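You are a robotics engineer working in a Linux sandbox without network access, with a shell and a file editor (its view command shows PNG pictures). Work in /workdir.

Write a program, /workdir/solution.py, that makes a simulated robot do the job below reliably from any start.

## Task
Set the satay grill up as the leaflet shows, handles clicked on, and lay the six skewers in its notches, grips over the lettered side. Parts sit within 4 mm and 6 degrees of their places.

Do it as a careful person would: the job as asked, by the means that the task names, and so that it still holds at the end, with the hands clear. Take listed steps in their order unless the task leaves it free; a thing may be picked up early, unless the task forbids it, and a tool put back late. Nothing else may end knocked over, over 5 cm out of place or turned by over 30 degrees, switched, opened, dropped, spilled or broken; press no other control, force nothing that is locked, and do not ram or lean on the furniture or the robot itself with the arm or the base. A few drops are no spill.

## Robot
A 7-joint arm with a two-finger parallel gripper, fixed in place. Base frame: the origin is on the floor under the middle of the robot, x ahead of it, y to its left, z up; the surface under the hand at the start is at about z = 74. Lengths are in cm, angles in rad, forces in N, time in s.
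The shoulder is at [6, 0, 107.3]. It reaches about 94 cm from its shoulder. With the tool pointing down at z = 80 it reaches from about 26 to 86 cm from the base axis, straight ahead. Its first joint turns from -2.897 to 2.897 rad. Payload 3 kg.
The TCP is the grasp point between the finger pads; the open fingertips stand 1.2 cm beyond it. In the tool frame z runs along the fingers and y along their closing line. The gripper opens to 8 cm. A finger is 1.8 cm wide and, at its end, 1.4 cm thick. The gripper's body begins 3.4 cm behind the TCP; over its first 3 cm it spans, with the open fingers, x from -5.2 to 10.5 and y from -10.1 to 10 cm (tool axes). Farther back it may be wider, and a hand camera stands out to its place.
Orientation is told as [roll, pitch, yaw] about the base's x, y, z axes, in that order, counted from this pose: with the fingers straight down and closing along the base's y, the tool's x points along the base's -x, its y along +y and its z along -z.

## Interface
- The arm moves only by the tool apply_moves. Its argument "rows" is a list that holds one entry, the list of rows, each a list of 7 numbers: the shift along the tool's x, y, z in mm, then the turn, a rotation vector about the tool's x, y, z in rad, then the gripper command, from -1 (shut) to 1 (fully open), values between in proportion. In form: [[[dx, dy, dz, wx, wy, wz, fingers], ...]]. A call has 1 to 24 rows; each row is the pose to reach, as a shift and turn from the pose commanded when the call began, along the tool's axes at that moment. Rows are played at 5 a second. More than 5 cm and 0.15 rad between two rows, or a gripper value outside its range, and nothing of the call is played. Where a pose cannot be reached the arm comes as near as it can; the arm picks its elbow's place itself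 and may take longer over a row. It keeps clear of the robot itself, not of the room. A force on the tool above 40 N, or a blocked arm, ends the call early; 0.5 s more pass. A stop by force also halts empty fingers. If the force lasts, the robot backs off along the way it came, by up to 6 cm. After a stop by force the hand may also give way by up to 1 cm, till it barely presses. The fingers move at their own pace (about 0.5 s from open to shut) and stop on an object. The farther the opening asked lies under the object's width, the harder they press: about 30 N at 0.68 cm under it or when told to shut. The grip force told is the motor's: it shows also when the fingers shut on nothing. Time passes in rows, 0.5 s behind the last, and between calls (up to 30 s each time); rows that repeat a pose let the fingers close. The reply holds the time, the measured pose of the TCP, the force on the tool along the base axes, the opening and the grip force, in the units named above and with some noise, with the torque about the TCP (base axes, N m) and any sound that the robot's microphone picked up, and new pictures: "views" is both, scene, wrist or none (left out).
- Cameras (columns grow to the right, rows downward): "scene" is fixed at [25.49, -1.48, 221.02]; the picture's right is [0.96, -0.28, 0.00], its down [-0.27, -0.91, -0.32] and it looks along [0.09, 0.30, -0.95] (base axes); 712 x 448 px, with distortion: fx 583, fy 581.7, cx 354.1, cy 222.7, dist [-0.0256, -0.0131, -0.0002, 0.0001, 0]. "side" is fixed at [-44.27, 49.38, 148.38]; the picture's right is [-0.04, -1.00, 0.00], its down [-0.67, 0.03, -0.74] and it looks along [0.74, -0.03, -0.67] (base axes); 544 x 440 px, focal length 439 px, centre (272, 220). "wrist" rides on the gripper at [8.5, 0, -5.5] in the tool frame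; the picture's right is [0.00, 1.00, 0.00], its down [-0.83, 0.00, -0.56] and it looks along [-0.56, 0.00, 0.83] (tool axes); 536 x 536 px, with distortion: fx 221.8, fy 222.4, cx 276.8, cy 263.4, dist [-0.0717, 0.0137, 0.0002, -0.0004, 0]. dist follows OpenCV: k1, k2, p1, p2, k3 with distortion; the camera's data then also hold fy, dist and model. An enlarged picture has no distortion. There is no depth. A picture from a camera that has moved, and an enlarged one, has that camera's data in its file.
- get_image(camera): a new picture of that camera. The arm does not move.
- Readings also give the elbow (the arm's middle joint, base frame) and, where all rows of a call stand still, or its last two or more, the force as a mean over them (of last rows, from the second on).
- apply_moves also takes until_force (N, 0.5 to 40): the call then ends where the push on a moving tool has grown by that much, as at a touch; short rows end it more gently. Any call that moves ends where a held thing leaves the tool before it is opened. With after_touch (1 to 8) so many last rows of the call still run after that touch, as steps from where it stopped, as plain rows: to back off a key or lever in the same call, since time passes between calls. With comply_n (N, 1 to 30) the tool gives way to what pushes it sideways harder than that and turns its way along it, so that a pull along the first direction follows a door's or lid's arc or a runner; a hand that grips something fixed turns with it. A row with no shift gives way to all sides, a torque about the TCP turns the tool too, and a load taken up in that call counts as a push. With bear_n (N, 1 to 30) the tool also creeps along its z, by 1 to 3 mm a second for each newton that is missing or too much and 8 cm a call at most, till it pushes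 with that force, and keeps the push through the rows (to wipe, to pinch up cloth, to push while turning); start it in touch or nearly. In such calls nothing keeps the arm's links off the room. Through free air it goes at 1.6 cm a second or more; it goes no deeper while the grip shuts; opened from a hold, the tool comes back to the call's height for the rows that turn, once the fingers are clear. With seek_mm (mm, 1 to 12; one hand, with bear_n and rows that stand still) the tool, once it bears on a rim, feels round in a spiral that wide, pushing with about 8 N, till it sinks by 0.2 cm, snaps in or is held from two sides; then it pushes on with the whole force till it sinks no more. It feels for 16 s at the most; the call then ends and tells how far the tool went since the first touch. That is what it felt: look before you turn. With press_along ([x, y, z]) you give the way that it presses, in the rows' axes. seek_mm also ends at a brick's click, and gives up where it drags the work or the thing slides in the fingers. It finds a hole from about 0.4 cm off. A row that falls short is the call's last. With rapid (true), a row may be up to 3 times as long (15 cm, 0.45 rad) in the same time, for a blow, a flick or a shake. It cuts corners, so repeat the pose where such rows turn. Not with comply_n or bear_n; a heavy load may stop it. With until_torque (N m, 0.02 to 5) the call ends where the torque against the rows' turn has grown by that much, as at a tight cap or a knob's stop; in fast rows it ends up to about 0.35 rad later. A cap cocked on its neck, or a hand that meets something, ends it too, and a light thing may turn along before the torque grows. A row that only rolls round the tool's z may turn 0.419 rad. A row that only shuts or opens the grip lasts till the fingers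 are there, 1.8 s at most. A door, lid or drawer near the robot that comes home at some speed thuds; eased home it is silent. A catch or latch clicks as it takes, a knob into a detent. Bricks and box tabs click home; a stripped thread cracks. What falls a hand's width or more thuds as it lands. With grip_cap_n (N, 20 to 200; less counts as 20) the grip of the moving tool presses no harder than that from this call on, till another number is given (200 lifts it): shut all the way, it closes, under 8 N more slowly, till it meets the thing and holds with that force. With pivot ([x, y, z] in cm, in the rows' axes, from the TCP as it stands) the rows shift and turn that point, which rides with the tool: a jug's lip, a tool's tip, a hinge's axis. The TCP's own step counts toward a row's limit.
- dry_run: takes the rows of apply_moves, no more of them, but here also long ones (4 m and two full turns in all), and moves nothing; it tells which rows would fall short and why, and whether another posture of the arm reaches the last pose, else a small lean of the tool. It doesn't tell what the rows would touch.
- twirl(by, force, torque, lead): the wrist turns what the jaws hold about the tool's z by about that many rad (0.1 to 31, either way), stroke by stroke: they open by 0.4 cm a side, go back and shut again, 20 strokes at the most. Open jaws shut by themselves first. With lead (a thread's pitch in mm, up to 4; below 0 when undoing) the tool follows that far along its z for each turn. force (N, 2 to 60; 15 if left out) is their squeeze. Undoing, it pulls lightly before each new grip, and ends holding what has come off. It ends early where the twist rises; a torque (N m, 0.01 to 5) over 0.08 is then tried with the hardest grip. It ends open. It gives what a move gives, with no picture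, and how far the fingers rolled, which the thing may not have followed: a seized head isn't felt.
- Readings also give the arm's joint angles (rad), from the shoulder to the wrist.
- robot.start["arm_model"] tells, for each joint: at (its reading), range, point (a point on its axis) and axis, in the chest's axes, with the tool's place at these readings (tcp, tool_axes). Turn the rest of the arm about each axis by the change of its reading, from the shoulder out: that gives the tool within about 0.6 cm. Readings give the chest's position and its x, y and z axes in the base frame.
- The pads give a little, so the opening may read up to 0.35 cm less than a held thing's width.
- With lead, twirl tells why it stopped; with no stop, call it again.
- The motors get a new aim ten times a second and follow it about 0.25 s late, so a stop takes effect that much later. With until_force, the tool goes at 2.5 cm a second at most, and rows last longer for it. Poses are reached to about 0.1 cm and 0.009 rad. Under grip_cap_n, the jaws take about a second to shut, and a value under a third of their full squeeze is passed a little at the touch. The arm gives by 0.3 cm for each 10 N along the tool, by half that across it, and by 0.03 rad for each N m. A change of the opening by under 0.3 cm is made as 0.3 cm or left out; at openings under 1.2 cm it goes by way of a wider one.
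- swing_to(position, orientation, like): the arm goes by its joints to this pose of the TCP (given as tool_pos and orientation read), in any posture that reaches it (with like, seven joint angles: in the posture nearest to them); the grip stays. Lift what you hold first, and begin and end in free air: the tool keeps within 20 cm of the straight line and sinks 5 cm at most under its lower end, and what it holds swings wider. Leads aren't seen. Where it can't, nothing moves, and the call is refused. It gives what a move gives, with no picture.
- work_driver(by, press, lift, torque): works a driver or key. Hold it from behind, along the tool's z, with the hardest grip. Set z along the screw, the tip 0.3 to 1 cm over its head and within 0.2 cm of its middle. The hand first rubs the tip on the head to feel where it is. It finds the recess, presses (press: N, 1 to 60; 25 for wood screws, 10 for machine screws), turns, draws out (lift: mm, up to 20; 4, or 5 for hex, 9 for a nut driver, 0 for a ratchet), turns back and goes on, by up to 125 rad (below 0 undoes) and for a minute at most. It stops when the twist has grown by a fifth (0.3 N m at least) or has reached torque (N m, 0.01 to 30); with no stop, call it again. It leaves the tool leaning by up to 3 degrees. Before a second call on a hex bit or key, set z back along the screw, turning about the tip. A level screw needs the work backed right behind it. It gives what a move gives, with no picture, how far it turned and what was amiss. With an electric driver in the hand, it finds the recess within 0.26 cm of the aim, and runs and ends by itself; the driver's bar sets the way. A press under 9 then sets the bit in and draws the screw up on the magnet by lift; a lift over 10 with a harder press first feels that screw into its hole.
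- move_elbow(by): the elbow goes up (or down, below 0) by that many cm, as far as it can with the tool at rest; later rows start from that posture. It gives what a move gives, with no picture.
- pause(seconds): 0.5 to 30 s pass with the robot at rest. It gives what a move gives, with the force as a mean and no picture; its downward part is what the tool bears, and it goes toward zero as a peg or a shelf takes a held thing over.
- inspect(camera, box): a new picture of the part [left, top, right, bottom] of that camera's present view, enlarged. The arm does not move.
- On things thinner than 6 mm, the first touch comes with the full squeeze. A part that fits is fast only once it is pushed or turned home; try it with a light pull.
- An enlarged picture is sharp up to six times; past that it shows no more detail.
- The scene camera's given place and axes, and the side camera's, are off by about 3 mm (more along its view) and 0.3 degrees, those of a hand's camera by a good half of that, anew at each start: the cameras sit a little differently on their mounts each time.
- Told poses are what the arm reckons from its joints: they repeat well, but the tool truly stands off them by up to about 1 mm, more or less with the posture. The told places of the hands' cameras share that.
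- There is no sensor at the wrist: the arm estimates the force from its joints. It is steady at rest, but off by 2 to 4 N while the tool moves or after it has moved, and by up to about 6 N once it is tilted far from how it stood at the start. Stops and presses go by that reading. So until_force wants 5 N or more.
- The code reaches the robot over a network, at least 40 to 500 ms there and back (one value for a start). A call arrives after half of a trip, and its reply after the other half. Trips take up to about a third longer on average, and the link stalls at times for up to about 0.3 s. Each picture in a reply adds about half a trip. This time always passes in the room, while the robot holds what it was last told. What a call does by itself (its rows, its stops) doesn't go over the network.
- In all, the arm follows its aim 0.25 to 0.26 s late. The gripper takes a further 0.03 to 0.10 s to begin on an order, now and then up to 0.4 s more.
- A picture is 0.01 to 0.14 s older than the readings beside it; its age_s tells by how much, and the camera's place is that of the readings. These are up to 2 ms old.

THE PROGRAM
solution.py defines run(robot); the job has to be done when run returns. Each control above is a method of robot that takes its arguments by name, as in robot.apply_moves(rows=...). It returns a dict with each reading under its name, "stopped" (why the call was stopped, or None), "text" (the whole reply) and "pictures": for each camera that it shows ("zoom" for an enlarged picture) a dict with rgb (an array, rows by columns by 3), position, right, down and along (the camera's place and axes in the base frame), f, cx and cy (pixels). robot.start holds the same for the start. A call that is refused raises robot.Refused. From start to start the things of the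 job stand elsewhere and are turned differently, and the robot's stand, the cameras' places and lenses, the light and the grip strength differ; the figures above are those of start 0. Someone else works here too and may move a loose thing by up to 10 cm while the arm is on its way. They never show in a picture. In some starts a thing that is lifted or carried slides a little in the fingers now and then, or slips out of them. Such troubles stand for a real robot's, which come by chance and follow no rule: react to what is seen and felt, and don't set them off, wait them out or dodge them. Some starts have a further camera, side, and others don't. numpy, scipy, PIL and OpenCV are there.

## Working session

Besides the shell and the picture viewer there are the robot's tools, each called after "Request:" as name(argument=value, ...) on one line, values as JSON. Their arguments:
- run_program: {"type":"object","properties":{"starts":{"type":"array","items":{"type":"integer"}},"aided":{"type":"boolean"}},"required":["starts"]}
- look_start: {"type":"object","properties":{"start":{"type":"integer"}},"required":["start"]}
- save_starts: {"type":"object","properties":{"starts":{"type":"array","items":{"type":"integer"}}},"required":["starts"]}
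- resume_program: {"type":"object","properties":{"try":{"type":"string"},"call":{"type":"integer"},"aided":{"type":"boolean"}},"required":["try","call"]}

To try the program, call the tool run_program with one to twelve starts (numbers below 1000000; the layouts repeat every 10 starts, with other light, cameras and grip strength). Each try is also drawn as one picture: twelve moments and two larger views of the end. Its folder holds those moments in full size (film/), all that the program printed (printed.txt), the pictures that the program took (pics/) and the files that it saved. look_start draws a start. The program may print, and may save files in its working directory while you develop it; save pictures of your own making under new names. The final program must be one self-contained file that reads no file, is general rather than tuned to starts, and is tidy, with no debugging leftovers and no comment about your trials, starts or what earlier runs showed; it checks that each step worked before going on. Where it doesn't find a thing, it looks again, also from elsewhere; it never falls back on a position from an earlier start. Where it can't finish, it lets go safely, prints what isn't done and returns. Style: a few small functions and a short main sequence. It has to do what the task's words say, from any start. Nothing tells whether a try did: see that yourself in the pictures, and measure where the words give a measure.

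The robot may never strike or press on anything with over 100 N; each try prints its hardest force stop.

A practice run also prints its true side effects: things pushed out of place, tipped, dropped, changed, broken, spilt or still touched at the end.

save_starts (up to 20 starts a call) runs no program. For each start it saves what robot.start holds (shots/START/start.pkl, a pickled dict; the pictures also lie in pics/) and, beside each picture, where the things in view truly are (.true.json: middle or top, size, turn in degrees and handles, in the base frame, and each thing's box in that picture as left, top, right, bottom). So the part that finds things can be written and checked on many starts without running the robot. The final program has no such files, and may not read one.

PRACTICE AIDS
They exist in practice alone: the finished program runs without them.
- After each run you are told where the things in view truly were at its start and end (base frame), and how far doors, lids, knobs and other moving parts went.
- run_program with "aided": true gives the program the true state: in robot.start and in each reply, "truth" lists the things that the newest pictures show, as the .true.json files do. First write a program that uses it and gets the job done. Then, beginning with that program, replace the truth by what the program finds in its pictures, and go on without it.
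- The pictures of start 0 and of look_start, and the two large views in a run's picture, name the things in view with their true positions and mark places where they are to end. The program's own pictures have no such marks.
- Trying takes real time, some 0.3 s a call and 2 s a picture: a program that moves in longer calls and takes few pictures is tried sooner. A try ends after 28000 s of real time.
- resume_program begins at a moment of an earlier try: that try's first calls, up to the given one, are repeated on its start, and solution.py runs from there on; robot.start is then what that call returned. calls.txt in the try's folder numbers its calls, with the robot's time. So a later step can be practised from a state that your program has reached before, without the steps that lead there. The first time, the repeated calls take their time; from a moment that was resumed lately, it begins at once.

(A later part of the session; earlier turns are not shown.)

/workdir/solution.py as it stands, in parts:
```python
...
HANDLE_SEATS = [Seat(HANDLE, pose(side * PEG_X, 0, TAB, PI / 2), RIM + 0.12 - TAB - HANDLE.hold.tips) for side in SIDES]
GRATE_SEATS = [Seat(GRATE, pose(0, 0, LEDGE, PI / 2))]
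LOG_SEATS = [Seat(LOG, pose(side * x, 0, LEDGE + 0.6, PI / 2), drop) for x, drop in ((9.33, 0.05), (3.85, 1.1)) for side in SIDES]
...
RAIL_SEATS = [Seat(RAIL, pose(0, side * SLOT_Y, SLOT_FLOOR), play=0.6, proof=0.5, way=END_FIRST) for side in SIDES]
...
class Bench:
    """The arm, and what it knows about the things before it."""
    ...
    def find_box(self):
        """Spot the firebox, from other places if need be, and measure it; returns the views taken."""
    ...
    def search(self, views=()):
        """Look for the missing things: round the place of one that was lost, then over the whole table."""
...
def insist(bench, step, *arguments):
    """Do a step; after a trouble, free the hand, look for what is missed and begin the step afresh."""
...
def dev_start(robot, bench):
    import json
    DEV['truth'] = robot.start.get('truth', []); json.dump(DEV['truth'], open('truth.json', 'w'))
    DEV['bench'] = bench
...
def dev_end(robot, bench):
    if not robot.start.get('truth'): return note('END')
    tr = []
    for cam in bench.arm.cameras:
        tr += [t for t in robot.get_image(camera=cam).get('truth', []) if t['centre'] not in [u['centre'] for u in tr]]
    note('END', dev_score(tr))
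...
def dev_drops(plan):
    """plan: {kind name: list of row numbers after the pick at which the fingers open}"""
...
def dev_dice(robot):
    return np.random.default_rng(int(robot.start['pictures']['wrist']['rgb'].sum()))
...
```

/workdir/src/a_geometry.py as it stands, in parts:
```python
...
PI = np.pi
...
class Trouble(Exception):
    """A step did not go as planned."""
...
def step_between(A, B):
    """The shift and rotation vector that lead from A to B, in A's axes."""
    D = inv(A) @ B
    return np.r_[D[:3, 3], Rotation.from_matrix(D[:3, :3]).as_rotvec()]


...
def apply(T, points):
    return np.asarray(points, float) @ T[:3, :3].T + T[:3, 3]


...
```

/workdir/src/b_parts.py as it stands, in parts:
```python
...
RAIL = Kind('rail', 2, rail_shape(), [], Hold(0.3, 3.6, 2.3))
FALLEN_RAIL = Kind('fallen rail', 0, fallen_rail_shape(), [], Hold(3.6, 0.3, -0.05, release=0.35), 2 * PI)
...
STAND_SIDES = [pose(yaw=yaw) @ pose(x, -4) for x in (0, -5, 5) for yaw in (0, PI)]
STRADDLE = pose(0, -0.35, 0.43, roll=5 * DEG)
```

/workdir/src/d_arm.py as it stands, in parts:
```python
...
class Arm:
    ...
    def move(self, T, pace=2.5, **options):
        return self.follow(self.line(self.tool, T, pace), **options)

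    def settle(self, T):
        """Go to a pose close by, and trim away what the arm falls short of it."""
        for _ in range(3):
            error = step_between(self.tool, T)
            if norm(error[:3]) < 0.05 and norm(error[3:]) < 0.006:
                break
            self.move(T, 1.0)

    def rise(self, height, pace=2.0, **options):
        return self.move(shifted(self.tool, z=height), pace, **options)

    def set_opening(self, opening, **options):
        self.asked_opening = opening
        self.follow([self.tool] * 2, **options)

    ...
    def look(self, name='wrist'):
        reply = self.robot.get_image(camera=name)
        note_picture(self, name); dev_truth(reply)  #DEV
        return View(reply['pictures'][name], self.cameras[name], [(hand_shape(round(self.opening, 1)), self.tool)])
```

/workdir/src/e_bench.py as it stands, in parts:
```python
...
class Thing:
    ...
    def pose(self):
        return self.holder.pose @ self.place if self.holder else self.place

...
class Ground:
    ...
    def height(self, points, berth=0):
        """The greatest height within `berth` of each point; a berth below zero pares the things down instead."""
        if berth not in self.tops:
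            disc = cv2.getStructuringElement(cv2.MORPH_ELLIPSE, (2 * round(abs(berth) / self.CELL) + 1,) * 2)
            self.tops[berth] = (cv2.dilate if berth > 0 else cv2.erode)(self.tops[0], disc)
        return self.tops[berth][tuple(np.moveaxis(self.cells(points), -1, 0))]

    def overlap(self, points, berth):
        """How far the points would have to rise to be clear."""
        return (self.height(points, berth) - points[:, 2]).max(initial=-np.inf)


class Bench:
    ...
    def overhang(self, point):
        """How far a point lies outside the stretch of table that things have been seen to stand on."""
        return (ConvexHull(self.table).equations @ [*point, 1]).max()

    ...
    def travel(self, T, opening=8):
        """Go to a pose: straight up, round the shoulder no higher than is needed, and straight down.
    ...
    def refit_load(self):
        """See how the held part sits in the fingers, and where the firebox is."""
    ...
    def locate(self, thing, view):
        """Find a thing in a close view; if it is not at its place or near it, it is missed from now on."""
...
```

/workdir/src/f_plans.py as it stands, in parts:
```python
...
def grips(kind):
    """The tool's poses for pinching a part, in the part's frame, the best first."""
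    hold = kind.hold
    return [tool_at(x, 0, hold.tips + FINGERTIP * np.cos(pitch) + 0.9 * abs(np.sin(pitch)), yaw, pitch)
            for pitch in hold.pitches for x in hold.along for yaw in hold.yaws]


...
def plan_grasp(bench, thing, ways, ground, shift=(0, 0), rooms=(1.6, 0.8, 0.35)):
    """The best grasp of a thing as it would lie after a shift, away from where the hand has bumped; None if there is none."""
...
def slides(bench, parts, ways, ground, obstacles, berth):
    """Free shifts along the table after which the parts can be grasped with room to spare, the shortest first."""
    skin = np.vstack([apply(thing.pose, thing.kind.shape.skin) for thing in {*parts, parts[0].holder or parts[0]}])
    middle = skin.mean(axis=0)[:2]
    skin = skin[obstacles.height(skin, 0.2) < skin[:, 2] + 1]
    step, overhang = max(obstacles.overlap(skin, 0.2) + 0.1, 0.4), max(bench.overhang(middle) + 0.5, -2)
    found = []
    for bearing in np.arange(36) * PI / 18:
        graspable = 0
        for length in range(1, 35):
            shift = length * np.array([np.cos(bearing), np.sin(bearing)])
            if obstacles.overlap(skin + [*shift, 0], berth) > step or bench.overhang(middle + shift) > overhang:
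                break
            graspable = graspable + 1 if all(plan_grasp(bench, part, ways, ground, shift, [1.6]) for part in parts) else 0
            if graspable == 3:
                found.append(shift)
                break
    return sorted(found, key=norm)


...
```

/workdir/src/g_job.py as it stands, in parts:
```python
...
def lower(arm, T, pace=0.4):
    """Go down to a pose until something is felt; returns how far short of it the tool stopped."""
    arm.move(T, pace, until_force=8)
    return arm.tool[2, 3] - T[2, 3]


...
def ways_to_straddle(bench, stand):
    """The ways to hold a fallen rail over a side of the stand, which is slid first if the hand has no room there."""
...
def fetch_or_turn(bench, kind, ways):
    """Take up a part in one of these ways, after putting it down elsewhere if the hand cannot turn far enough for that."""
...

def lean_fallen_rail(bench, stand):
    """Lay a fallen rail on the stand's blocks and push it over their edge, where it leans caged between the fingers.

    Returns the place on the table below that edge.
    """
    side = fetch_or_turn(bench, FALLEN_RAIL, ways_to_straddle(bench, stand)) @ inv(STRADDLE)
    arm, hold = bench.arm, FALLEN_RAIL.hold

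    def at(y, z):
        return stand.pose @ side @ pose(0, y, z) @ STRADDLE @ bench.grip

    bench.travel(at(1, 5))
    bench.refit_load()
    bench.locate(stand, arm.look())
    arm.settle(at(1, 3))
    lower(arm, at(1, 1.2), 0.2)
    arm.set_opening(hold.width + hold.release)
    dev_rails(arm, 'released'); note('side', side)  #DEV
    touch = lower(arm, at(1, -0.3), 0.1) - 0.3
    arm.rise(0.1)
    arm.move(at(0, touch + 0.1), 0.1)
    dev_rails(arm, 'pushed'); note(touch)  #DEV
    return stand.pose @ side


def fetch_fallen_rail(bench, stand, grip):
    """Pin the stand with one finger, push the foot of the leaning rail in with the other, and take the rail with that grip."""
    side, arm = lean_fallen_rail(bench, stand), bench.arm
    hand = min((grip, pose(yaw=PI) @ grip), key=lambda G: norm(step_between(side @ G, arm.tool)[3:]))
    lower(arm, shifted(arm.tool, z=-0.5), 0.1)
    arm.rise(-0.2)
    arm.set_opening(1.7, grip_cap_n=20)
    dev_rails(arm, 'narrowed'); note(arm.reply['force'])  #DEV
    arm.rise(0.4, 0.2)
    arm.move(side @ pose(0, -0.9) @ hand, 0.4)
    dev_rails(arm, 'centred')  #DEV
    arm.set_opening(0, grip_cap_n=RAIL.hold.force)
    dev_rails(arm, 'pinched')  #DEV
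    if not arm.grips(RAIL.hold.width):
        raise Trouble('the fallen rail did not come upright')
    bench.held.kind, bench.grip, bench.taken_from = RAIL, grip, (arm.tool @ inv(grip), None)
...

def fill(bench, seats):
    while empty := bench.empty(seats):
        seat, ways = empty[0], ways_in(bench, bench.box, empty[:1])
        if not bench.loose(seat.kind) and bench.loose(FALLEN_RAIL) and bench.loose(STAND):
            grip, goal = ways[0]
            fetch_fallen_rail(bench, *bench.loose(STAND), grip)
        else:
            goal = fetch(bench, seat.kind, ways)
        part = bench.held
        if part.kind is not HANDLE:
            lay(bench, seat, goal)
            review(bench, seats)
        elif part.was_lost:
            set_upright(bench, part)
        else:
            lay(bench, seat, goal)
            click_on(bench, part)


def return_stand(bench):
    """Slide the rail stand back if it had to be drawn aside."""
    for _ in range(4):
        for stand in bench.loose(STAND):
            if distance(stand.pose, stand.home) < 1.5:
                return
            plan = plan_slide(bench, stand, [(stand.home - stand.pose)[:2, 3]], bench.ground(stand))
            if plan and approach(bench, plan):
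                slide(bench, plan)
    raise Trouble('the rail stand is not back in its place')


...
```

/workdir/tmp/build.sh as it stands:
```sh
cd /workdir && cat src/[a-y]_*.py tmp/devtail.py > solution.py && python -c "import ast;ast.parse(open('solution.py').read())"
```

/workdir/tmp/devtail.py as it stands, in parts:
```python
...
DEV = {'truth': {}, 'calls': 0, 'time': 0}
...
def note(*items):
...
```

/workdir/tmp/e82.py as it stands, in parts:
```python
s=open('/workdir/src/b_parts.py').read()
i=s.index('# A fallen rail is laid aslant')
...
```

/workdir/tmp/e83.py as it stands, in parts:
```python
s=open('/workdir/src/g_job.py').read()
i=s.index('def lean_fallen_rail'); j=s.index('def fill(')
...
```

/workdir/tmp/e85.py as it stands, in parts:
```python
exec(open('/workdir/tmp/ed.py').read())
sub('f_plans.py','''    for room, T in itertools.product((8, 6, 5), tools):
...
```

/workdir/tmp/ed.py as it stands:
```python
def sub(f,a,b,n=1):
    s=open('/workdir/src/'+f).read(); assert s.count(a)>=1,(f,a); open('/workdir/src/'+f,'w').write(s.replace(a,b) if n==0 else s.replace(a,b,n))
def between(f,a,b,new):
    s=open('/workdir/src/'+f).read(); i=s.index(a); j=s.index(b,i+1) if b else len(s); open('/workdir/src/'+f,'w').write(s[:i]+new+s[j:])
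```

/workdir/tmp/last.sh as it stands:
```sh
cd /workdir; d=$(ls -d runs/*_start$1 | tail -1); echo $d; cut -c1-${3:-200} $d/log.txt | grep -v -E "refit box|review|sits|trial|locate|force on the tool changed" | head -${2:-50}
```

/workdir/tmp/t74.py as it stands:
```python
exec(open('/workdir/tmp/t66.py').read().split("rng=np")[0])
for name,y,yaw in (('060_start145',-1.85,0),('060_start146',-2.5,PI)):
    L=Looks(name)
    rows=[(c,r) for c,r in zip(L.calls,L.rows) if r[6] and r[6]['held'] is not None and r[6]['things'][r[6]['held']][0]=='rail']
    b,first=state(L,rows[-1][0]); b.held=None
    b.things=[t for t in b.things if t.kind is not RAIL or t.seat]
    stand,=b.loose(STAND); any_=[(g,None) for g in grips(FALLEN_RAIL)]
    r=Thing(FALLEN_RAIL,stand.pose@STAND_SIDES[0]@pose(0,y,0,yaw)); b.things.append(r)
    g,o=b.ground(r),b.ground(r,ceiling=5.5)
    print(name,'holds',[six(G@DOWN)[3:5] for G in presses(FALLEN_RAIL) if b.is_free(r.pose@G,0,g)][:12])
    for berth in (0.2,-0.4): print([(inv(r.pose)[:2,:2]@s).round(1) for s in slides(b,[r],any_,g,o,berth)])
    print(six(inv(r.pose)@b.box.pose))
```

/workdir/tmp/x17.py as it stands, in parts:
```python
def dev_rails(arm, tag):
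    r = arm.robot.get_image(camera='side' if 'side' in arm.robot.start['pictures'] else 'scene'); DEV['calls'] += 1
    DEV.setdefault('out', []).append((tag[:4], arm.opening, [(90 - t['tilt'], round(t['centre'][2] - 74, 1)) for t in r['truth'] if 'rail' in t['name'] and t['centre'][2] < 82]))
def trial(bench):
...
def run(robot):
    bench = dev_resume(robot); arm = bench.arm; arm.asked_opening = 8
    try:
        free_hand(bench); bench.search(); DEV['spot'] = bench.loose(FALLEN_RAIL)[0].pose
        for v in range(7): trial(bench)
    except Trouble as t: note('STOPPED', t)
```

```bash
cd /workdir; cp src/f_plans.py tmp/f_keep.py; sed -i 's/    for bearing in np.arange(36) \* PI \/ 18:/    for bearing in heading(parts[0].pose) + np.arange(36) * PI \/ 18:/' src/f_plans.py; cat >> tmp/t74.py <<'EOF'
    skin=apply(r.pose,r.kind.shape.skin); skin=skin[o.height(skin,0.2)<skin[:,2]+1]
    for sx in (-1,1):
        print(sx,[(k,round(float(o.overlap(skin+k*sx*r.pose[:3,0],-0.4)),1),round(b.overhang((r.pose[:3,3]+k*sx*r.pose[:3,0])[:2]),1),bool(plan_grasp(b,r,any_,g,(k*sx*r.pose[:2,0]),[1.6]))) for k in (1,2,4,8,11,12,13,14,16)])
EOF
python tmp/t74.py | grep -v holds
```

```text
[]
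[array([13.,  0.])]
[ -23.03   -8.18   -0.03 -175.93   -0.17   -0.03]
-1 [(1, 2.9, np.float64(-12.6), False), (2, 2.9, np.float64(-12.6), False), (4, 2.9, np.float64(-12.7), False), (8, 2.9, np.float64(-12.8), False), (11, 3.0, np.float64(-12.9), False), (12, 3.0, np.float64(-12.9), False), (13, 3.0, np.float64(-12.9), False), (14, 3.0, np.float64(-13.0), False), (16, 3.0, np.float64(-13.0), False)]
1 [(1, -0.0, np.float64(-12.5), False), (2, -0.0, np.float64(-12.5), False), (4, -0.0, np.float64(-12.4), False), (8, -0.1, np.float64(-12.0), False), (11, -0.1, np.float64(-11.8), True), (12, -0.1, np.float64(-11.7), True), (13, -0.1, np.float64(-11.6), True), (14, -0.1, np.float64(-11.5), True), (16, -0.1, np.float64(-10.5), True)]
[]
[array([-13.,   0.])]
[22.59  8.45  0.04  4.43 -0.21  0.  ]
-1 [(1, -0.0, np.float64(-14.3), False), (2, -0.0, np.float64(-14.4), False), (4, -0.0, np.float64(-14.3), False), (8, -0.0, np.float64(-13.8), False), (11, -0.1, np.float64(-13.4), True), (12, -0.1, np.float64(-12.8), True), (13, -0.1, np.float64(-12.0), True), (14, -0.1, np.float64(-11.3), True), (16, -0.1, np.float64(-9.7), True)]
1 [(1, 3.0, np.float64(-14.3), False), (2, 3.0, np.float64(-14.3), False), (4, 3.0, np.float64(-14.3), False), (8, 3.0, np.float64(-14.2), False), (11, 3.0, np.float64(-14.2), False), (12, 3.0, np.float64(-14.2), False), (13, 3.0, np.float64(-14.1), False), (14, 3.0, np.float64(-14.1), False), (16, 3.0, np.float64(-14.1), False)]
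```

```bash
cd /workdir; sed -i 's/at(1, /at(1.2, /' src/g_job.py; grep -n "at(1.2" src/g_job.py; python - <<'EOF'
s=open('/workdir/tmp/x17.py').read()
s=s.replace("for v in range(7): trial(bench)","""for y in (-0.65, -0.5, -0.65, -0.8, -0.5, -0.35):
            STRADDLE[1, 3] = y; note('TRIAL y', y); trial(bench)""")
open('/workdir/tmp/x17.py','w').write(s)
EOF
python tmp/mkresume.py 068_start319 30 tmp/x17.py
```

```text
307:    bench.travel(at(1.2, 5))
310:    arm.settle(at(1.2, 3))
311:    lower(arm, at(1.2, 1.2), 0.2)
314:    touch = lower(arm, at(1.2, -0.3), 0.1) - 0.3
```

Request:
resume_program(try="068_start319", call=387, aided=true)

```text
start 319: the program ran to its end; ended at 1104 s after 291 calls; force stops 0; side effects: none; picture: runs/077_start319/film.png
truly, at the start (base frame, cm): grill firebox middle [39.6, 45.7, 79.1], turned 137.0 degrees; fire grate middle [15.9, 58.4, 76.2], turned 41.0 degrees; charcoal log middle [-11.6, 60.9, 75.7], turned 38.0 degrees; charcoal log middle [-1.9, 75.0, 75.7], turned 41.0 degrees; charcoal log middle [35.2, 78.9, 75.7], turned 78.0 degrees; charcoal log middle [17.1, 80.9, 75.7], turned -49.0 degrees; notched rail middle [23.8, 24.9, 76.3], turned -44.0 degrees; notched rail middle [26.9, 28.0, 76.3], turned -44.0 degrees; shrimp skewer middle [46.9, 5.8, 75.5], turned 45.0 degrees; vegetable skewer middle [61.2, 20.3, 75.6], turned 45.0 degrees; shrimp skewer middle [50.5, 9.4, 75.5], turned 45.0 degrees; shrimp skewer middle [54.0, 13.0, 75.5], turned 45.0 degrees; vegetable skewer middle [75.8, 29.5, 74.9], turned 101.0 degrees; shrimp skewer middle [57.6, 16.7, 75.5], turned 45.0 degrees; grill handle middle [6.2, 63.3, 75.2], turned 143.0 degrees; grill handle middle [21.5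, 41.7, 75.2], turned -137.0 degrees
truly, at the end (base frame, cm): grill firebox middle [39.6, 45.7, 79.1], turned 137.0 degrees; fire grate middle [39.7, 45.7, 80.4], turned 137.0 degrees; charcoal log middle [46.4, 39.2, 80.5], turned -43.0 degrees; charcoal log middle [32.9, 52.2, 80.5], turned 137.0 degrees; charcoal log middle [36.6, 48.4, 80.5], turned 136.0 degrees; charcoal log middle [42.3, 43.1, 80.5], turned 137.0 degrees; notched rail middle [43.9, 50.4, 84.0], turned -43.0 degrees; notched rail middle [25.2, 30.0, 74.1], turned -43.0 degrees; shrimp skewer middle [46.9, 5.8, 75.5], turned 45.0 degrees; vegetable skewer middle [61.2, 20.3, 75.6], turned 45.0 degrees; shrimp skewer middle [50.5, 9.4, 75.5], turned 45.0 degrees; shrimp skewer middle [54.0, 13.0, 75.5], turned 45.0 degrees; vegetable skewer middle [75.8, 29.5, 74.9], turned 101.0 degrees; shrimp skewer middle [57.6, 16.7, 75.5], turned 45.0 degrees; grill handle middle [51.4, 34.5, 81.7], turned -44.0 degrees; grill handle middle [27.7, 56.9, 81.7], turned -43.0 degrees
```

```bash
sh /workdir/tmp/last.sh 319 160 260 | grep -E "TRIAL|STOPPED|reply|side|ROOM|TURN"
```

```text
[0 0s] TRIAL y -0.650
[0 0s] MAKE ROOM [-2.75 1.19]
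[27 770s] side [0. -4. 0. 0. 0. 0.]
[40 786s] TRIAL [('rele', 3.94, [(0, 1.8)]), ('push', 3.94, [(36, 1.2)]), ('narr', 1.79, [(66, 1.7)]), ('cent', 1.68, [(70, 1.7)]), ('pinc', 0.27, [(89, 1.8)])]
[59 812s] TRIAL y -0.500
[59 812s] MAKE ROOM [-2.75 1.2]
[88 846s] side [0. -4. 0. 0. 0. 0.]
[101 862s] TRIAL [('rele', 3.94, [(0, 1.8)]), ('push', 3.94, [(35, 1.1)]), ('narr', 1.76, [(67, 1.7)]), ('cent', 1.72, [(69, 1.7)]), ('pinc', 0.27, [(90, 1.8)])]
[117 886s] TRIAL y -0.650
[117 886s] MAKE ROOM [-2.88 -0.84]
[149 922s] side [0. -4. 0. 0. 0. 0.]
[162 939s] TRIAL [('rele', 3.94, [(0, 1.8)]), ('push', 3.94, [(35, 1.2)]), ('narr', 1.72, [(68, 1.7)]), ('cent', 1.68, [(71, 1.7)]), ('pinc', 0.27, [(90, 1.8)])]
[181 965s] TRIAL y -0.800
[181 965s] MAKE ROOM [-2.05 -2.19]
[215 1010s] side [0. -4. 0. 0. 0. 0.]
[228 1027s] TRIAL [('rele', 3.94, [(0, 1.8)]), ('push', 3.94, [(35, 1.1)]), ('narr', 1.72, [(61, 1.7)]), ('cent', 1.72, [(67, 1.7)]), ('pinc', 0.27, [(90, 1.8)])]
[247 1053s] TRIAL y -0.500
[247 1053s] MAKE ROOM [-2.93 0.66]
[277 1087s] side [0. -4. 0. 0. 0. 0.]
[290 1104s] TRIAL [('rele', 3.94, [(0, 1.8)]), ('push', 3.94, [(0, 0.1)]), ('narr', 1.72, [(0, 0.1)]), ('cent', 1.72, [(0, 0.1)]), ('pinc', 0.0, [(0, 0.1)])]
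[290 1104s] STOPPED the fallen rail did not come upright
```

```bash
cd /workdir; grep -v -E "trial|refit box" runs/077_start319/log.txt | cut -c1-250 | awk -F'[][ ]' '$2>=205' | grep -v "locate.*fallen" | tail -32; ls runs/077_start319/pics | tail -14
```

```text
[207 1000s] pinch fallen rail 0.028 3.550 33.100
[210 1004s] load [25.93 27.15 79.45 136.77 -0.04 4.59] s=0.96 n=157 fallen rail moved [0. -0.02 -0.01 -0.34 0.05 0.01]
[211 1004s] locate [23.5 24.5 74.05 136.66 -0.1 -0.13] s=0.80 n=73 rail stand
[215 1010s] side [0. -4. 0. 0. 0. 0.]
[216 1014s] reply stopped in row 17: the force on the tool changed by as much as was asked; the commanded pose now lies on the row's line, as far along as the tool got at [26.05 27.2 75.56 -42.89 0.17 175.07] off [-0.01 -0.02 -0.19 -0. 0. -0.] F [-0.
[219 1018s] -0.113
[220 1020s] reply stopped in row 5: the force on the tool changed by as much as was asked; the commanded pose now lies on the row's line, as far along as the tool got at [26.86 28.03 75.53 -42.89 0.17 175.07] off [-0.02 0.02 -0.36 0. -0. 0.] F [-0.9,
[223 1023s] [-1.1, -1.1, 8.7]
[228 1027s] STOOD UP 0.270 32.800 [0. 0. 3.5 180. 0. 180.]
[228 1027s] TRIAL [('rele', 3.94, [(0, 1.8)]), ('push', 3.94, [(35, 1.1)]), ('narr', 1.72, [(61, 1.7)]), ('cent', 1.72, [(67, 1.7)]), ('pinc', 0.27, [(90, 1.8)])]
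[236 1040s] locate [23.77 25.01 74.05 137.07 0.09 -0.11] s=0.81 n=177 rail stand
[238 1042s] locate [23.73 24.96 74.04 137.31 0.04 -0.28] s=0.77 n=140 rail stand
[244 1048s] pinch rail stand 0.018 1.950 32.600
[247 1053s] TRIAL y -0.500
[247 1053s] MAKE ROOM [-2.93 0.66]
[250 1055s] locate [25.62 26.9 74.04 137.15 0.16 -0.36] s=0.90 n=177 rail stand
[252 1057s] locate [25.58 26.85 74.04 137.22 0.15 -0.44] s=0.87 n=121 rail stand
[255 1061s] pinch rail stand -0.019 1.950 32.700
[258 1065s] PLAN fallen rail [14.7 46.17 74.06 136.88 -0.11 0.] grip [0. 0. 1.15 0. 0. 0.] 5.200 None
[269 1077s] pinch fallen rail 0.079 3.550 32.700
[272 1081s] load [24.9 30.08 79.52 137.37 0.63 4.2] s=0.95 n=157 fallen rail moved [0.07 -0.02 0. 0.14 0.07 0.02]
[273 1081s] locate [22.79 27.46 74.05 136.86 0.11 -0.42] s=0.92 n=71 rail stand
[275 1086s] reply stopped in row 10: the force on the tool changed by as much as was asked; the commanded pose now lies on the row's line, as far along as the tool got at [25.15 29.92 77.06 -43.29 0.11 175.3] off [-0.03 -0.02 -0.13 -0. -0. -0.] F [-0
[277 1087s] side [0. -4. 0. 0. 0. 0.]
[281 1096s] -0.194
[282 1097s] reply stopped in row 4: the force on the tool changed by as much as was asked; the commanded pose now lies on the row's line, as far along as the tool got at [25.94 30.78 75.55 -42.89 0. 175.59] off [-0.02 0.01 -0.47 -0. 0. -0.] F [-1.7, 
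[285 1100s] [-0.8, -1.2, 3.6]
[290 1104s] TRIAL [('rele', 3.94, [(0, 1.8)]), ('push', 3.94, [(0, 0.1)]), ('narr', 1.72, [(0, 0.1)]), ('cent', 1.72, [(0, 0.1)]), ('pinc', 0.0, [(0, 0.1)])]
[290 1104s] STOPPED the fallen rail did not come upright
711_wrist.json
711_wrist.png
713_wrist.json
713_wrist.png
717_scene.json
717_scene.png
721_scene.json
721_scene.png
725_scene.json
725_scene.png
728_scene.json
728_scene.png
730_scene.json
730_scene.png
```

```bash
cd /workdir; cat > tmp/e86.py <<'EOF'
exec(open('/workdir/tmp/ed.py').read())
s=open('/workdir/src/g_job.py').read()
i=s.index('def lean_fallen_rail'); j=s.index('def fill(')
s=s[:i]+'''def lean_fallen_rail(bench, stand):
    """Grip a fallen rail deeper on the stand's blocks, pin the stand with one finger, and let the rail tip over their edge.

    It then leans caged between the fingers. Returns the place on the table below that edge.
    """
    side = fetch_or_turn(bench, FALLEN_RAIL, ways_to_straddle(bench, stand)) @ inv(STRADDLE)
    arm, slack = bench.arm, FALLEN_RAIL.hold.width + FALLEN_RAIL.hold.release

    def at(y, z):
        return stand.pose @ side @ pose(0, y, z) @ STRADDLE @ bench.grip

    bench.travel(at(1.2, 5))
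    bench.refit_load()
    bench.locate(stand, arm.look())
    arm.settle(at(1.2, 3))
    lower(arm, at(1.2, 1.2), 0.2)
    arm.set_opening(slack)
    lower(arm, at(1.2, -0.6), 0.1)
    arm.set_opening(0, grip_cap_n=20)
    arm.rise(0.4)
    arm.settle(at(0, 0.3))
    dev_rails(arm, 'carried'); note('side', side)  #DEV
    lower(arm, at(0, -0.6), 0.1)
    arm.rise(-0.3)
    arm.set_opening(slack)
    dev_rails(arm, 'tipped'); note(arm.reply['force'])  #DEV
    return stand.pose @ side


def fetch_fallen_rail(bench, stand, grip):
    """Push the foot of the leaning rail in by narrowing the fingers, and take the rail upright with that grip."""
    side, arm = lean_fallen_rail(bench, stand), bench.arm
    hand = min((grip, pose(yaw=PI) @ grip), key=lambda G: norm(step_between(side @ G, arm.tool)[3:]))
    arm.set_opening(1.7)
    dev_rails(arm, 'narrowed'); note(arm.reply['force'])  #DEV
    arm.rise(0.5, 0.2)
    arm.move(side @ pose(0, -0.9) @ hand, 0.4)
    dev_rails(arm, 'centred')  #DEV
    arm.set_opening(0, grip_cap_n=RAIL.hold.force)
    dev_rails(arm, 'pinched')  #DEV
    if not arm.grips(RAIL.hold.width):
        raise Trouble('the fallen rail did not come upright')
    bench.held.kind, bench.grip, bench.taken_from = RAIL, grip, (arm.tool @ inv(grip), None)
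    note('STOOD UP', arm.opening, arm.reply['finger_force'], bench.grip)  #DEV


'''+s[j:]
open('/workdir/src/g_job.py','w').write(s)
sub('b_parts.py','STRADDLE = pose(0, -0.35,','STRADDLE = pose(0, -0.25,')
s=open('/workdir/tmp/x17.py').read()
s=s.replace("(-0.65, -0.5, -0.65, -0.8, -0.5, -0.35)","(-0.25, -0.25, -0.05, -0.5, -0.25, -0.7, -0.25, 0.1)").replace("    return_stand(bench)\n","")
open('/workdir/tmp/x17.py','w').write(s)
EOF
python tmp/e86.py; python tmp/mkresume.py 068_start319 30 tmp/x17.py
```

```text
(no output)
```

Request:
resume_program(try="068_start319", call=387, aided=true)

```text
start 319: the program ran to its end; ended at 935 s after 164 calls; force stops 0; side effects: none; picture: runs/078_start319/film.png
truly, at the start (base frame, cm): grill firebox middle [39.6, 45.7, 79.1], turned 137.0 degrees; fire grate middle [15.9, 58.4, 76.2], turned 41.0 degrees; charcoal log middle [-11.6, 60.9, 75.7], turned 38.0 degrees; charcoal log middle [-1.9, 75.0, 75.7], turned 41.0 degrees; charcoal log middle [35.2, 78.9, 75.7], turned 78.0 degrees; charcoal log middle [17.1, 80.9, 75.7], turned -49.0 degrees; notched rail middle [23.8, 24.9, 76.3], turned -44.0 degrees; notched rail middle [26.9, 28.0, 76.3], turned -44.0 degrees; shrimp skewer middle [46.9, 5.8, 75.5], turned 45.0 degrees; vegetable skewer middle [61.2, 20.3, 75.6], turned 45.0 degrees; shrimp skewer middle [50.5, 9.4, 75.5], turned 45.0 degrees; shrimp skewer middle [54.0, 13.0, 75.5], turned 45.0 degrees; vegetable skewer middle [75.8, 29.5, 74.9], turned 101.0 degrees; shrimp skewer middle [57.6, 16.7, 75.5], turned 45.0 degrees; grill handle middle [6.2, 63.3, 75.2], turned 143.0 degrees; grill handle middle [21.5, 41.7, 75.2], turned -137.0 degrees
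truly, at the end (base frame, cm): grill firebox middle [39.6, 45.7, 79.1], turned 137.0 degrees; fire grate middle [39.7, 45.7, 80.4], turned 137.0 degrees; charcoal log middle [46.4, 39.2, 80.5], turned -43.0 degrees; charcoal log middle [32.9, 52.2, 80.5], turned 137.0 degrees; charcoal log middle [36.6, 48.4, 80.5], turned 136.0 degrees; charcoal log middle [42.3, 43.1, 80.5], turned 137.0 degrees; notched rail middle [43.9, 50.4, 84.0], turned -43.0 degrees; notched rail middle [28.6, 29.4, 75.8], turned -44.0 degrees; shrimp skewer middle [46.9, 5.8, 75.5], turned 45.0 degrees; vegetable skewer middle [61.2, 20.3, 75.6], turned 45.0 degrees; shrimp skewer middle [50.5, 9.4, 75.5], turned 45.0 degrees; shrimp skewer middle [54.0, 13.0, 75.5], turned 45.0 degrees; vegetable skewer middle [75.8, 29.5, 74.9], turned 101.0 degrees; shrimp skewer middle [57.6, 16.7, 75.5], turned 45.0 degrees; grill handle middle [51.4, 34.5, 81.7], turned -44.0 degrees; grill handle middle [27.7, 56.9, 81.7], turned -43.0 degrees
```

```bash
sh /workdir/tmp/last.sh 319 260 260 | grep -E "TRIAL|STOPPED|reply|ROOM|TURN|\] \["
```

```text
[0 0s] TRIAL y -0.250
[29 773s] [0.4, -1.0, -0.4]
[31 776s] [0.4, -1.3, 1.7]
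[36 780s] TRIAL [('carr', 3.59, [(0, 2.3)]), ('tipp', 3.98, [(39, 1.2)]), ('narr', 1.76, [(58, 1.6)]), ('cent', 1.76, [(88, 1.8)]), ('pinc', 0.27, [(90, 1.8)])]
[42 790s] TRIAL y -0.250
[72 826s] [-0.4, 0.0, -1.5]
[74 828s] [-1.3, -1.4, 1.1]
[75 829s] reply at [28.39 29.4 75.73 -44.61 -0.11 175.42] off [0.01 0.08 0.42 0. 0. -0.] F [-1.5, -1.5, -2.3] q [1.01 0.33 -0.06 2.71 0.17 0.18 -1.57]
[79 832s] TRIAL [('carr', 3.55, [(0, 2.3)]), ('tipp', 3.98, [(38, 1.2)]), ('narr', 1.64, [(60, 1.6)]), ('cent', 1.64, [(80, 1.8)]), ('pinc', 0.27, [(90, 1.8)])]
[85 843s] TRIAL y -0.050
[114 877s] [-0.3, -0.9, -0.7]
[116 880s] [-1.2, -1.5, 1.0]
[117 881s] reply at [28.15 29.18 75.73 -45.41 0.11 174.9] off [0.01 -0.04 0.4 -0. 0. 0.] F [-1.3, -1.5, -1.2] q [0.96 0.33 -0.02 2.72 0.13 0.18 -1.53]
[121 884s] TRIAL [('carr', 3.59, [(0, 2.3)]), ('tipp', 3.98, [(40, 1.3)]), ('narr', 1.68, [(64, 1.7)]), ('cent', 1.68, [(88, 1.8)]), ('pinc', 0.27, [(90, 1.8)])]
[127 894s] TRIAL y -0.500
[155 927s] [0.2, -1.1, -1.0]
[157 929s] [-0.9, -0.9, 1.6]
[158 930s] reply at [28.33 29.18 75.71 -45.01 0.57 175.19] off [-0.01 0.01 0.44 0. 0. -0.] F [-1.3, -1.1, -1.6] q [0.92 0.33 0.01 2.72 0.1 0.17 -1.53]
[162 933s] TRIAL [('carr', 3.59, [(0, 2.3)]), ('tipp', 3.98, [(34, 1.1)]), ('narr', 1.64, [(60, 1.6)]), ('cent', 1.64, [(74, 1.8)]), ('pinc', 0.27, [(90, 1.8)])]
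[163 935s] reply stopped in row 3: the held thing left the tool; the commanded pose is now the measured one at [28.49 29.4 82.84 -44.5 -0.17 179.6] off [0.06 0.01 -0.02 -0. -0. 0.] F [-1.5, -0.4, -0.1] q [0.99 0.06 -0.07 2.81 0.01 0.28 -1.45]
[163 935s] STOPPED the arm was stopped on its way (stopped in row 3: the held thing left the tool; the commanded pose is now the measured one)
```

```bash
cd /workdir; cp tmp/x17.py tmp/x18.py; python - <<'EOF'
s=open('/workdir/tmp/x18.py').read()
s=s.replace("(-0.25, -0.25, -0.05, -0.5, -0.25, -0.7, -0.25, 0.1)","(-0.25,)")
s+='''
_nr = note_reply
def note_reply(reply, goal):
    DEV['calls'] += 1
    if reply['tool_pos'][2] < 78: note('Z', reply['tool_pos'][2], 'goal', goal[2, 3], reply['force'], reply['opening'], reply['finger_force'], str(reply['stopped'])[:40])
'''
open('/workdir/tmp/x18.py','w').write(s)
EOF
python tmp/mkresume.py 068_start319 30 tmp/x18.py
```

```text
(no output)
```

Request:
resume_program(try="068_start319", call=387, aided=true)

```text
start 319: the program ran to its end; ended at 790 s after 43 calls; force stops 0; side effects: none; picture: runs/079_start319/film.png
truly, at the start (base frame, cm): grill firebox middle [39.6, 45.7, 79.1], turned 137.0 degrees; fire grate middle [15.9, 58.4, 76.2], turned 41.0 degrees; charcoal log middle [-11.6, 60.9, 75.7], turned 38.0 degrees; charcoal log middle [-1.9, 75.0, 75.7], turned 41.0 degrees; charcoal log middle [35.2, 78.9, 75.7], turned 78.0 degrees; charcoal log middle [17.1, 80.9, 75.7], turned -49.0 degrees; notched rail middle [23.8, 24.9, 76.3], turned -44.0 degrees; notched rail middle [26.9, 28.0, 76.3], turned -44.0 degrees; shrimp skewer middle [46.9, 5.8, 75.5], turned 45.0 degrees; vegetable skewer middle [61.2, 20.3, 75.6], turned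 45.0 degrees; shrimp skewer middle [50.5, 9.4, 75.5], turned 45.0 degrees; shrimp skewer middle [54.0, 13.0, 75.5], turned 45.0 degrees; vegetable skewer middle [75.8, 29.5, 74.9], turned 101.0 degrees; shrimp skewer middle [57.6, 16.7, 75.5], turned 45.0 degrees; grill handle middle [6.2, 63.3, 75.2], turned 143.0 degrees; grill handle middle [21.5, 41.7, 75.2], turned -137.0 degrees
truly, at the end (base frame, cm): grill firebox middle [39.6, 45.7, 79.1], turned 137.0 degrees; fire grate middle [39.7, 45.7, 80.4], turned 137.0 degrees; charcoal log middle [46.4, 39.2, 80.5], turned -43.0 degrees; charcoal log middle [32.9, 52.2, 80.5], turned 137.0 degrees; charcoal log middle [36.6, 48.4, 80.5], turned 136.0 degrees; charcoal log middle [42.3, 43.1, 80.5], turned 137.0 degrees; notched rail middle [43.9, 50.4, 84.0], turned -43.0 degrees; notched rail middle [14.8, 46.3, 74.1], turned -43.0 degrees; shrimp skewer middle [46.9, 5.8, 75.5], turned 45.0 degrees; vegetable skewer middle [61.2, 20.3, 75.6], turned 45.0 degrees; shrimp skewer middle [50.5, 9.4, 75.5], turned 45.0 degrees; shrimp skewer middle [54.0, 13.0, 75.5], turned 45.0 degrees; vegetable skewer middle [75.8, 29.5, 74.9], turned 101.0 degrees; shrimp skewer middle [57.6, 16.7, 75.5], turned 45.0 degrees; grill handle middle [51.4, 34.5, 81.7], turned -44.0 degrees; grill handle middle [27.7, 56.9, 81.7], turned -43.0 degrees
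```

```bash
cd /workdir; grep -E " Z |TRIAL" runs/079_start319/log.txt | cut -c1-200 | tail -22
```

```text
[0 0s] TRIAL y -0.250
[6 0s] Z 76.250 goal 76.206 [-0.8, -1.0, -0.9] 5.190 0.100 None
[7 0s] Z 75.230 goal 75.206 [-0.6, -1.3, 1.8] 5.190 0.200 None
[8 0s] Z 75.230 goal 75.230 [-0.8, -1.8, 2.9] 3.550 32.700 None
[17 0s] Z 77.030 goal 76.868 [-0.1, -1.2, -3.3] 3.550 33.300 stopped in row 9: the force on the tool
[18 0s] Z 77.030 goal 77.030 [-0.2, -1.3, -1.4] 3.940 0.100 None
[19 0s] Z 75.550 goal 75.068 [-1.1, -1.2, 0.5] 3.940 0.100 stopped in row 18: the force on the tool
[20 0s] Z 75.560 goal 75.550 [-1.0, -1.2, 0.2] 3.590 18.700 None
[21 0s] Z 75.840 goal 75.960 [-0.8, -1.3, -2.2] 3.550 19.100 None
[22 0s] Z 76.060 goal 75.967 [-1.1, -2.7, -3.3] 3.550 19.200 None
[23 0s] Z 76.010 goal 75.967 [-1.1, -2.4, -3.0] 3.550 18.800 None
[24 0s] Z 75.960 goal 75.967 [-1.3, -2.8, -3.1] 3.550 19.200 None
[26 0s] Z 75.560 goal 75.067 [-0.8, -1.2, -1.5] 3.550 19.000 stopped in row 8: the force on the tool
[27 0s] Z 75.560 goal 75.260 [-1.7, -3.2, 5.6] 3.550 19.100 None
[28 0s] Z 75.570 goal 75.560 [-0.4, -0.5, -0.4] 3.980 0.600 None
[30 0s] Z 75.630 goal 75.570 [-1.3, -1.9, 2.4] 1.680 0.100 None
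[32 0s] Z 75.730 goal 76.130 [-1.5, -2.6, -1.3] 1.680 0.500 None
[33 0s] Z 77.510 goal 77.567 [-1.8, -1.8, -1.8] 1.680 0.200 None
[35 0s] Z 77.630 goal 77.510 [-1.7, -1.1, 0.2] 0.270 32.400 None
[36 0s] TRIAL [('carr', 3.55, [(-1, 2.3)]), ('tipp', 3.98, [(39, 1.3)]), ('narr', 1.68, [(61, 1.6)]), ('cent', 1.68, [(79, 1.8)]), ('pinc', 0.27, [(90, 1.8)])]
[40 0s] Z 77.430 goal 77.456 [-0.6, 1.1, -0.8] 0.270 32.600 None
[41 0s] Z 77.400 goal 77.430 [-0.2, 1.3, 1.3] 6.040 0.200 None
```

```bash
cd /workdir; cat > tmp/x19.py <<'EOF'
def dev_rails(arm, tag):
    r = arm.robot.get_image(camera='scene'); DEV['calls'] += 1
    note('RAILS', tag, arm.opening, [(90 - t['tilt'], round(t['centre'][2] - 74, 1)) for t in r['truth'] if 'rail' in t['name'] and t['centre'][2] < 82])
def run(robot):
    bench = Bench(robot); dev_start(robot, bench); dice = dev_dice(robot)
    plan = {'rail': []}; dev_drops(plan); global pick; real = pick; seen = []
    def pick(bench, p):
        plan['rail'].clear()
        real(bench, p)
        if p.thing.kind is RAIL and p.thing not in seen:
            plan['rail'][:] = [int(dice.choice([2, 2, 3, 3, 4]))]; seen.append(p.thing)
    try:
        bench.search(bench.find_box())
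        for seats in (HANDLE_SEATS, GRATE_SEATS, LOG_SEATS, RAIL_SEATS):
            insist(bench, fill, seats)
        insist(bench, return_stand)
    except Trouble as t: note('STOPPED', t)
    dev_end(robot, bench)
EOF
sh tmp/build.sh; cat tmp/x19.py >> solution.py; cp -r src old/src_v10
```

```text
(no output)
```

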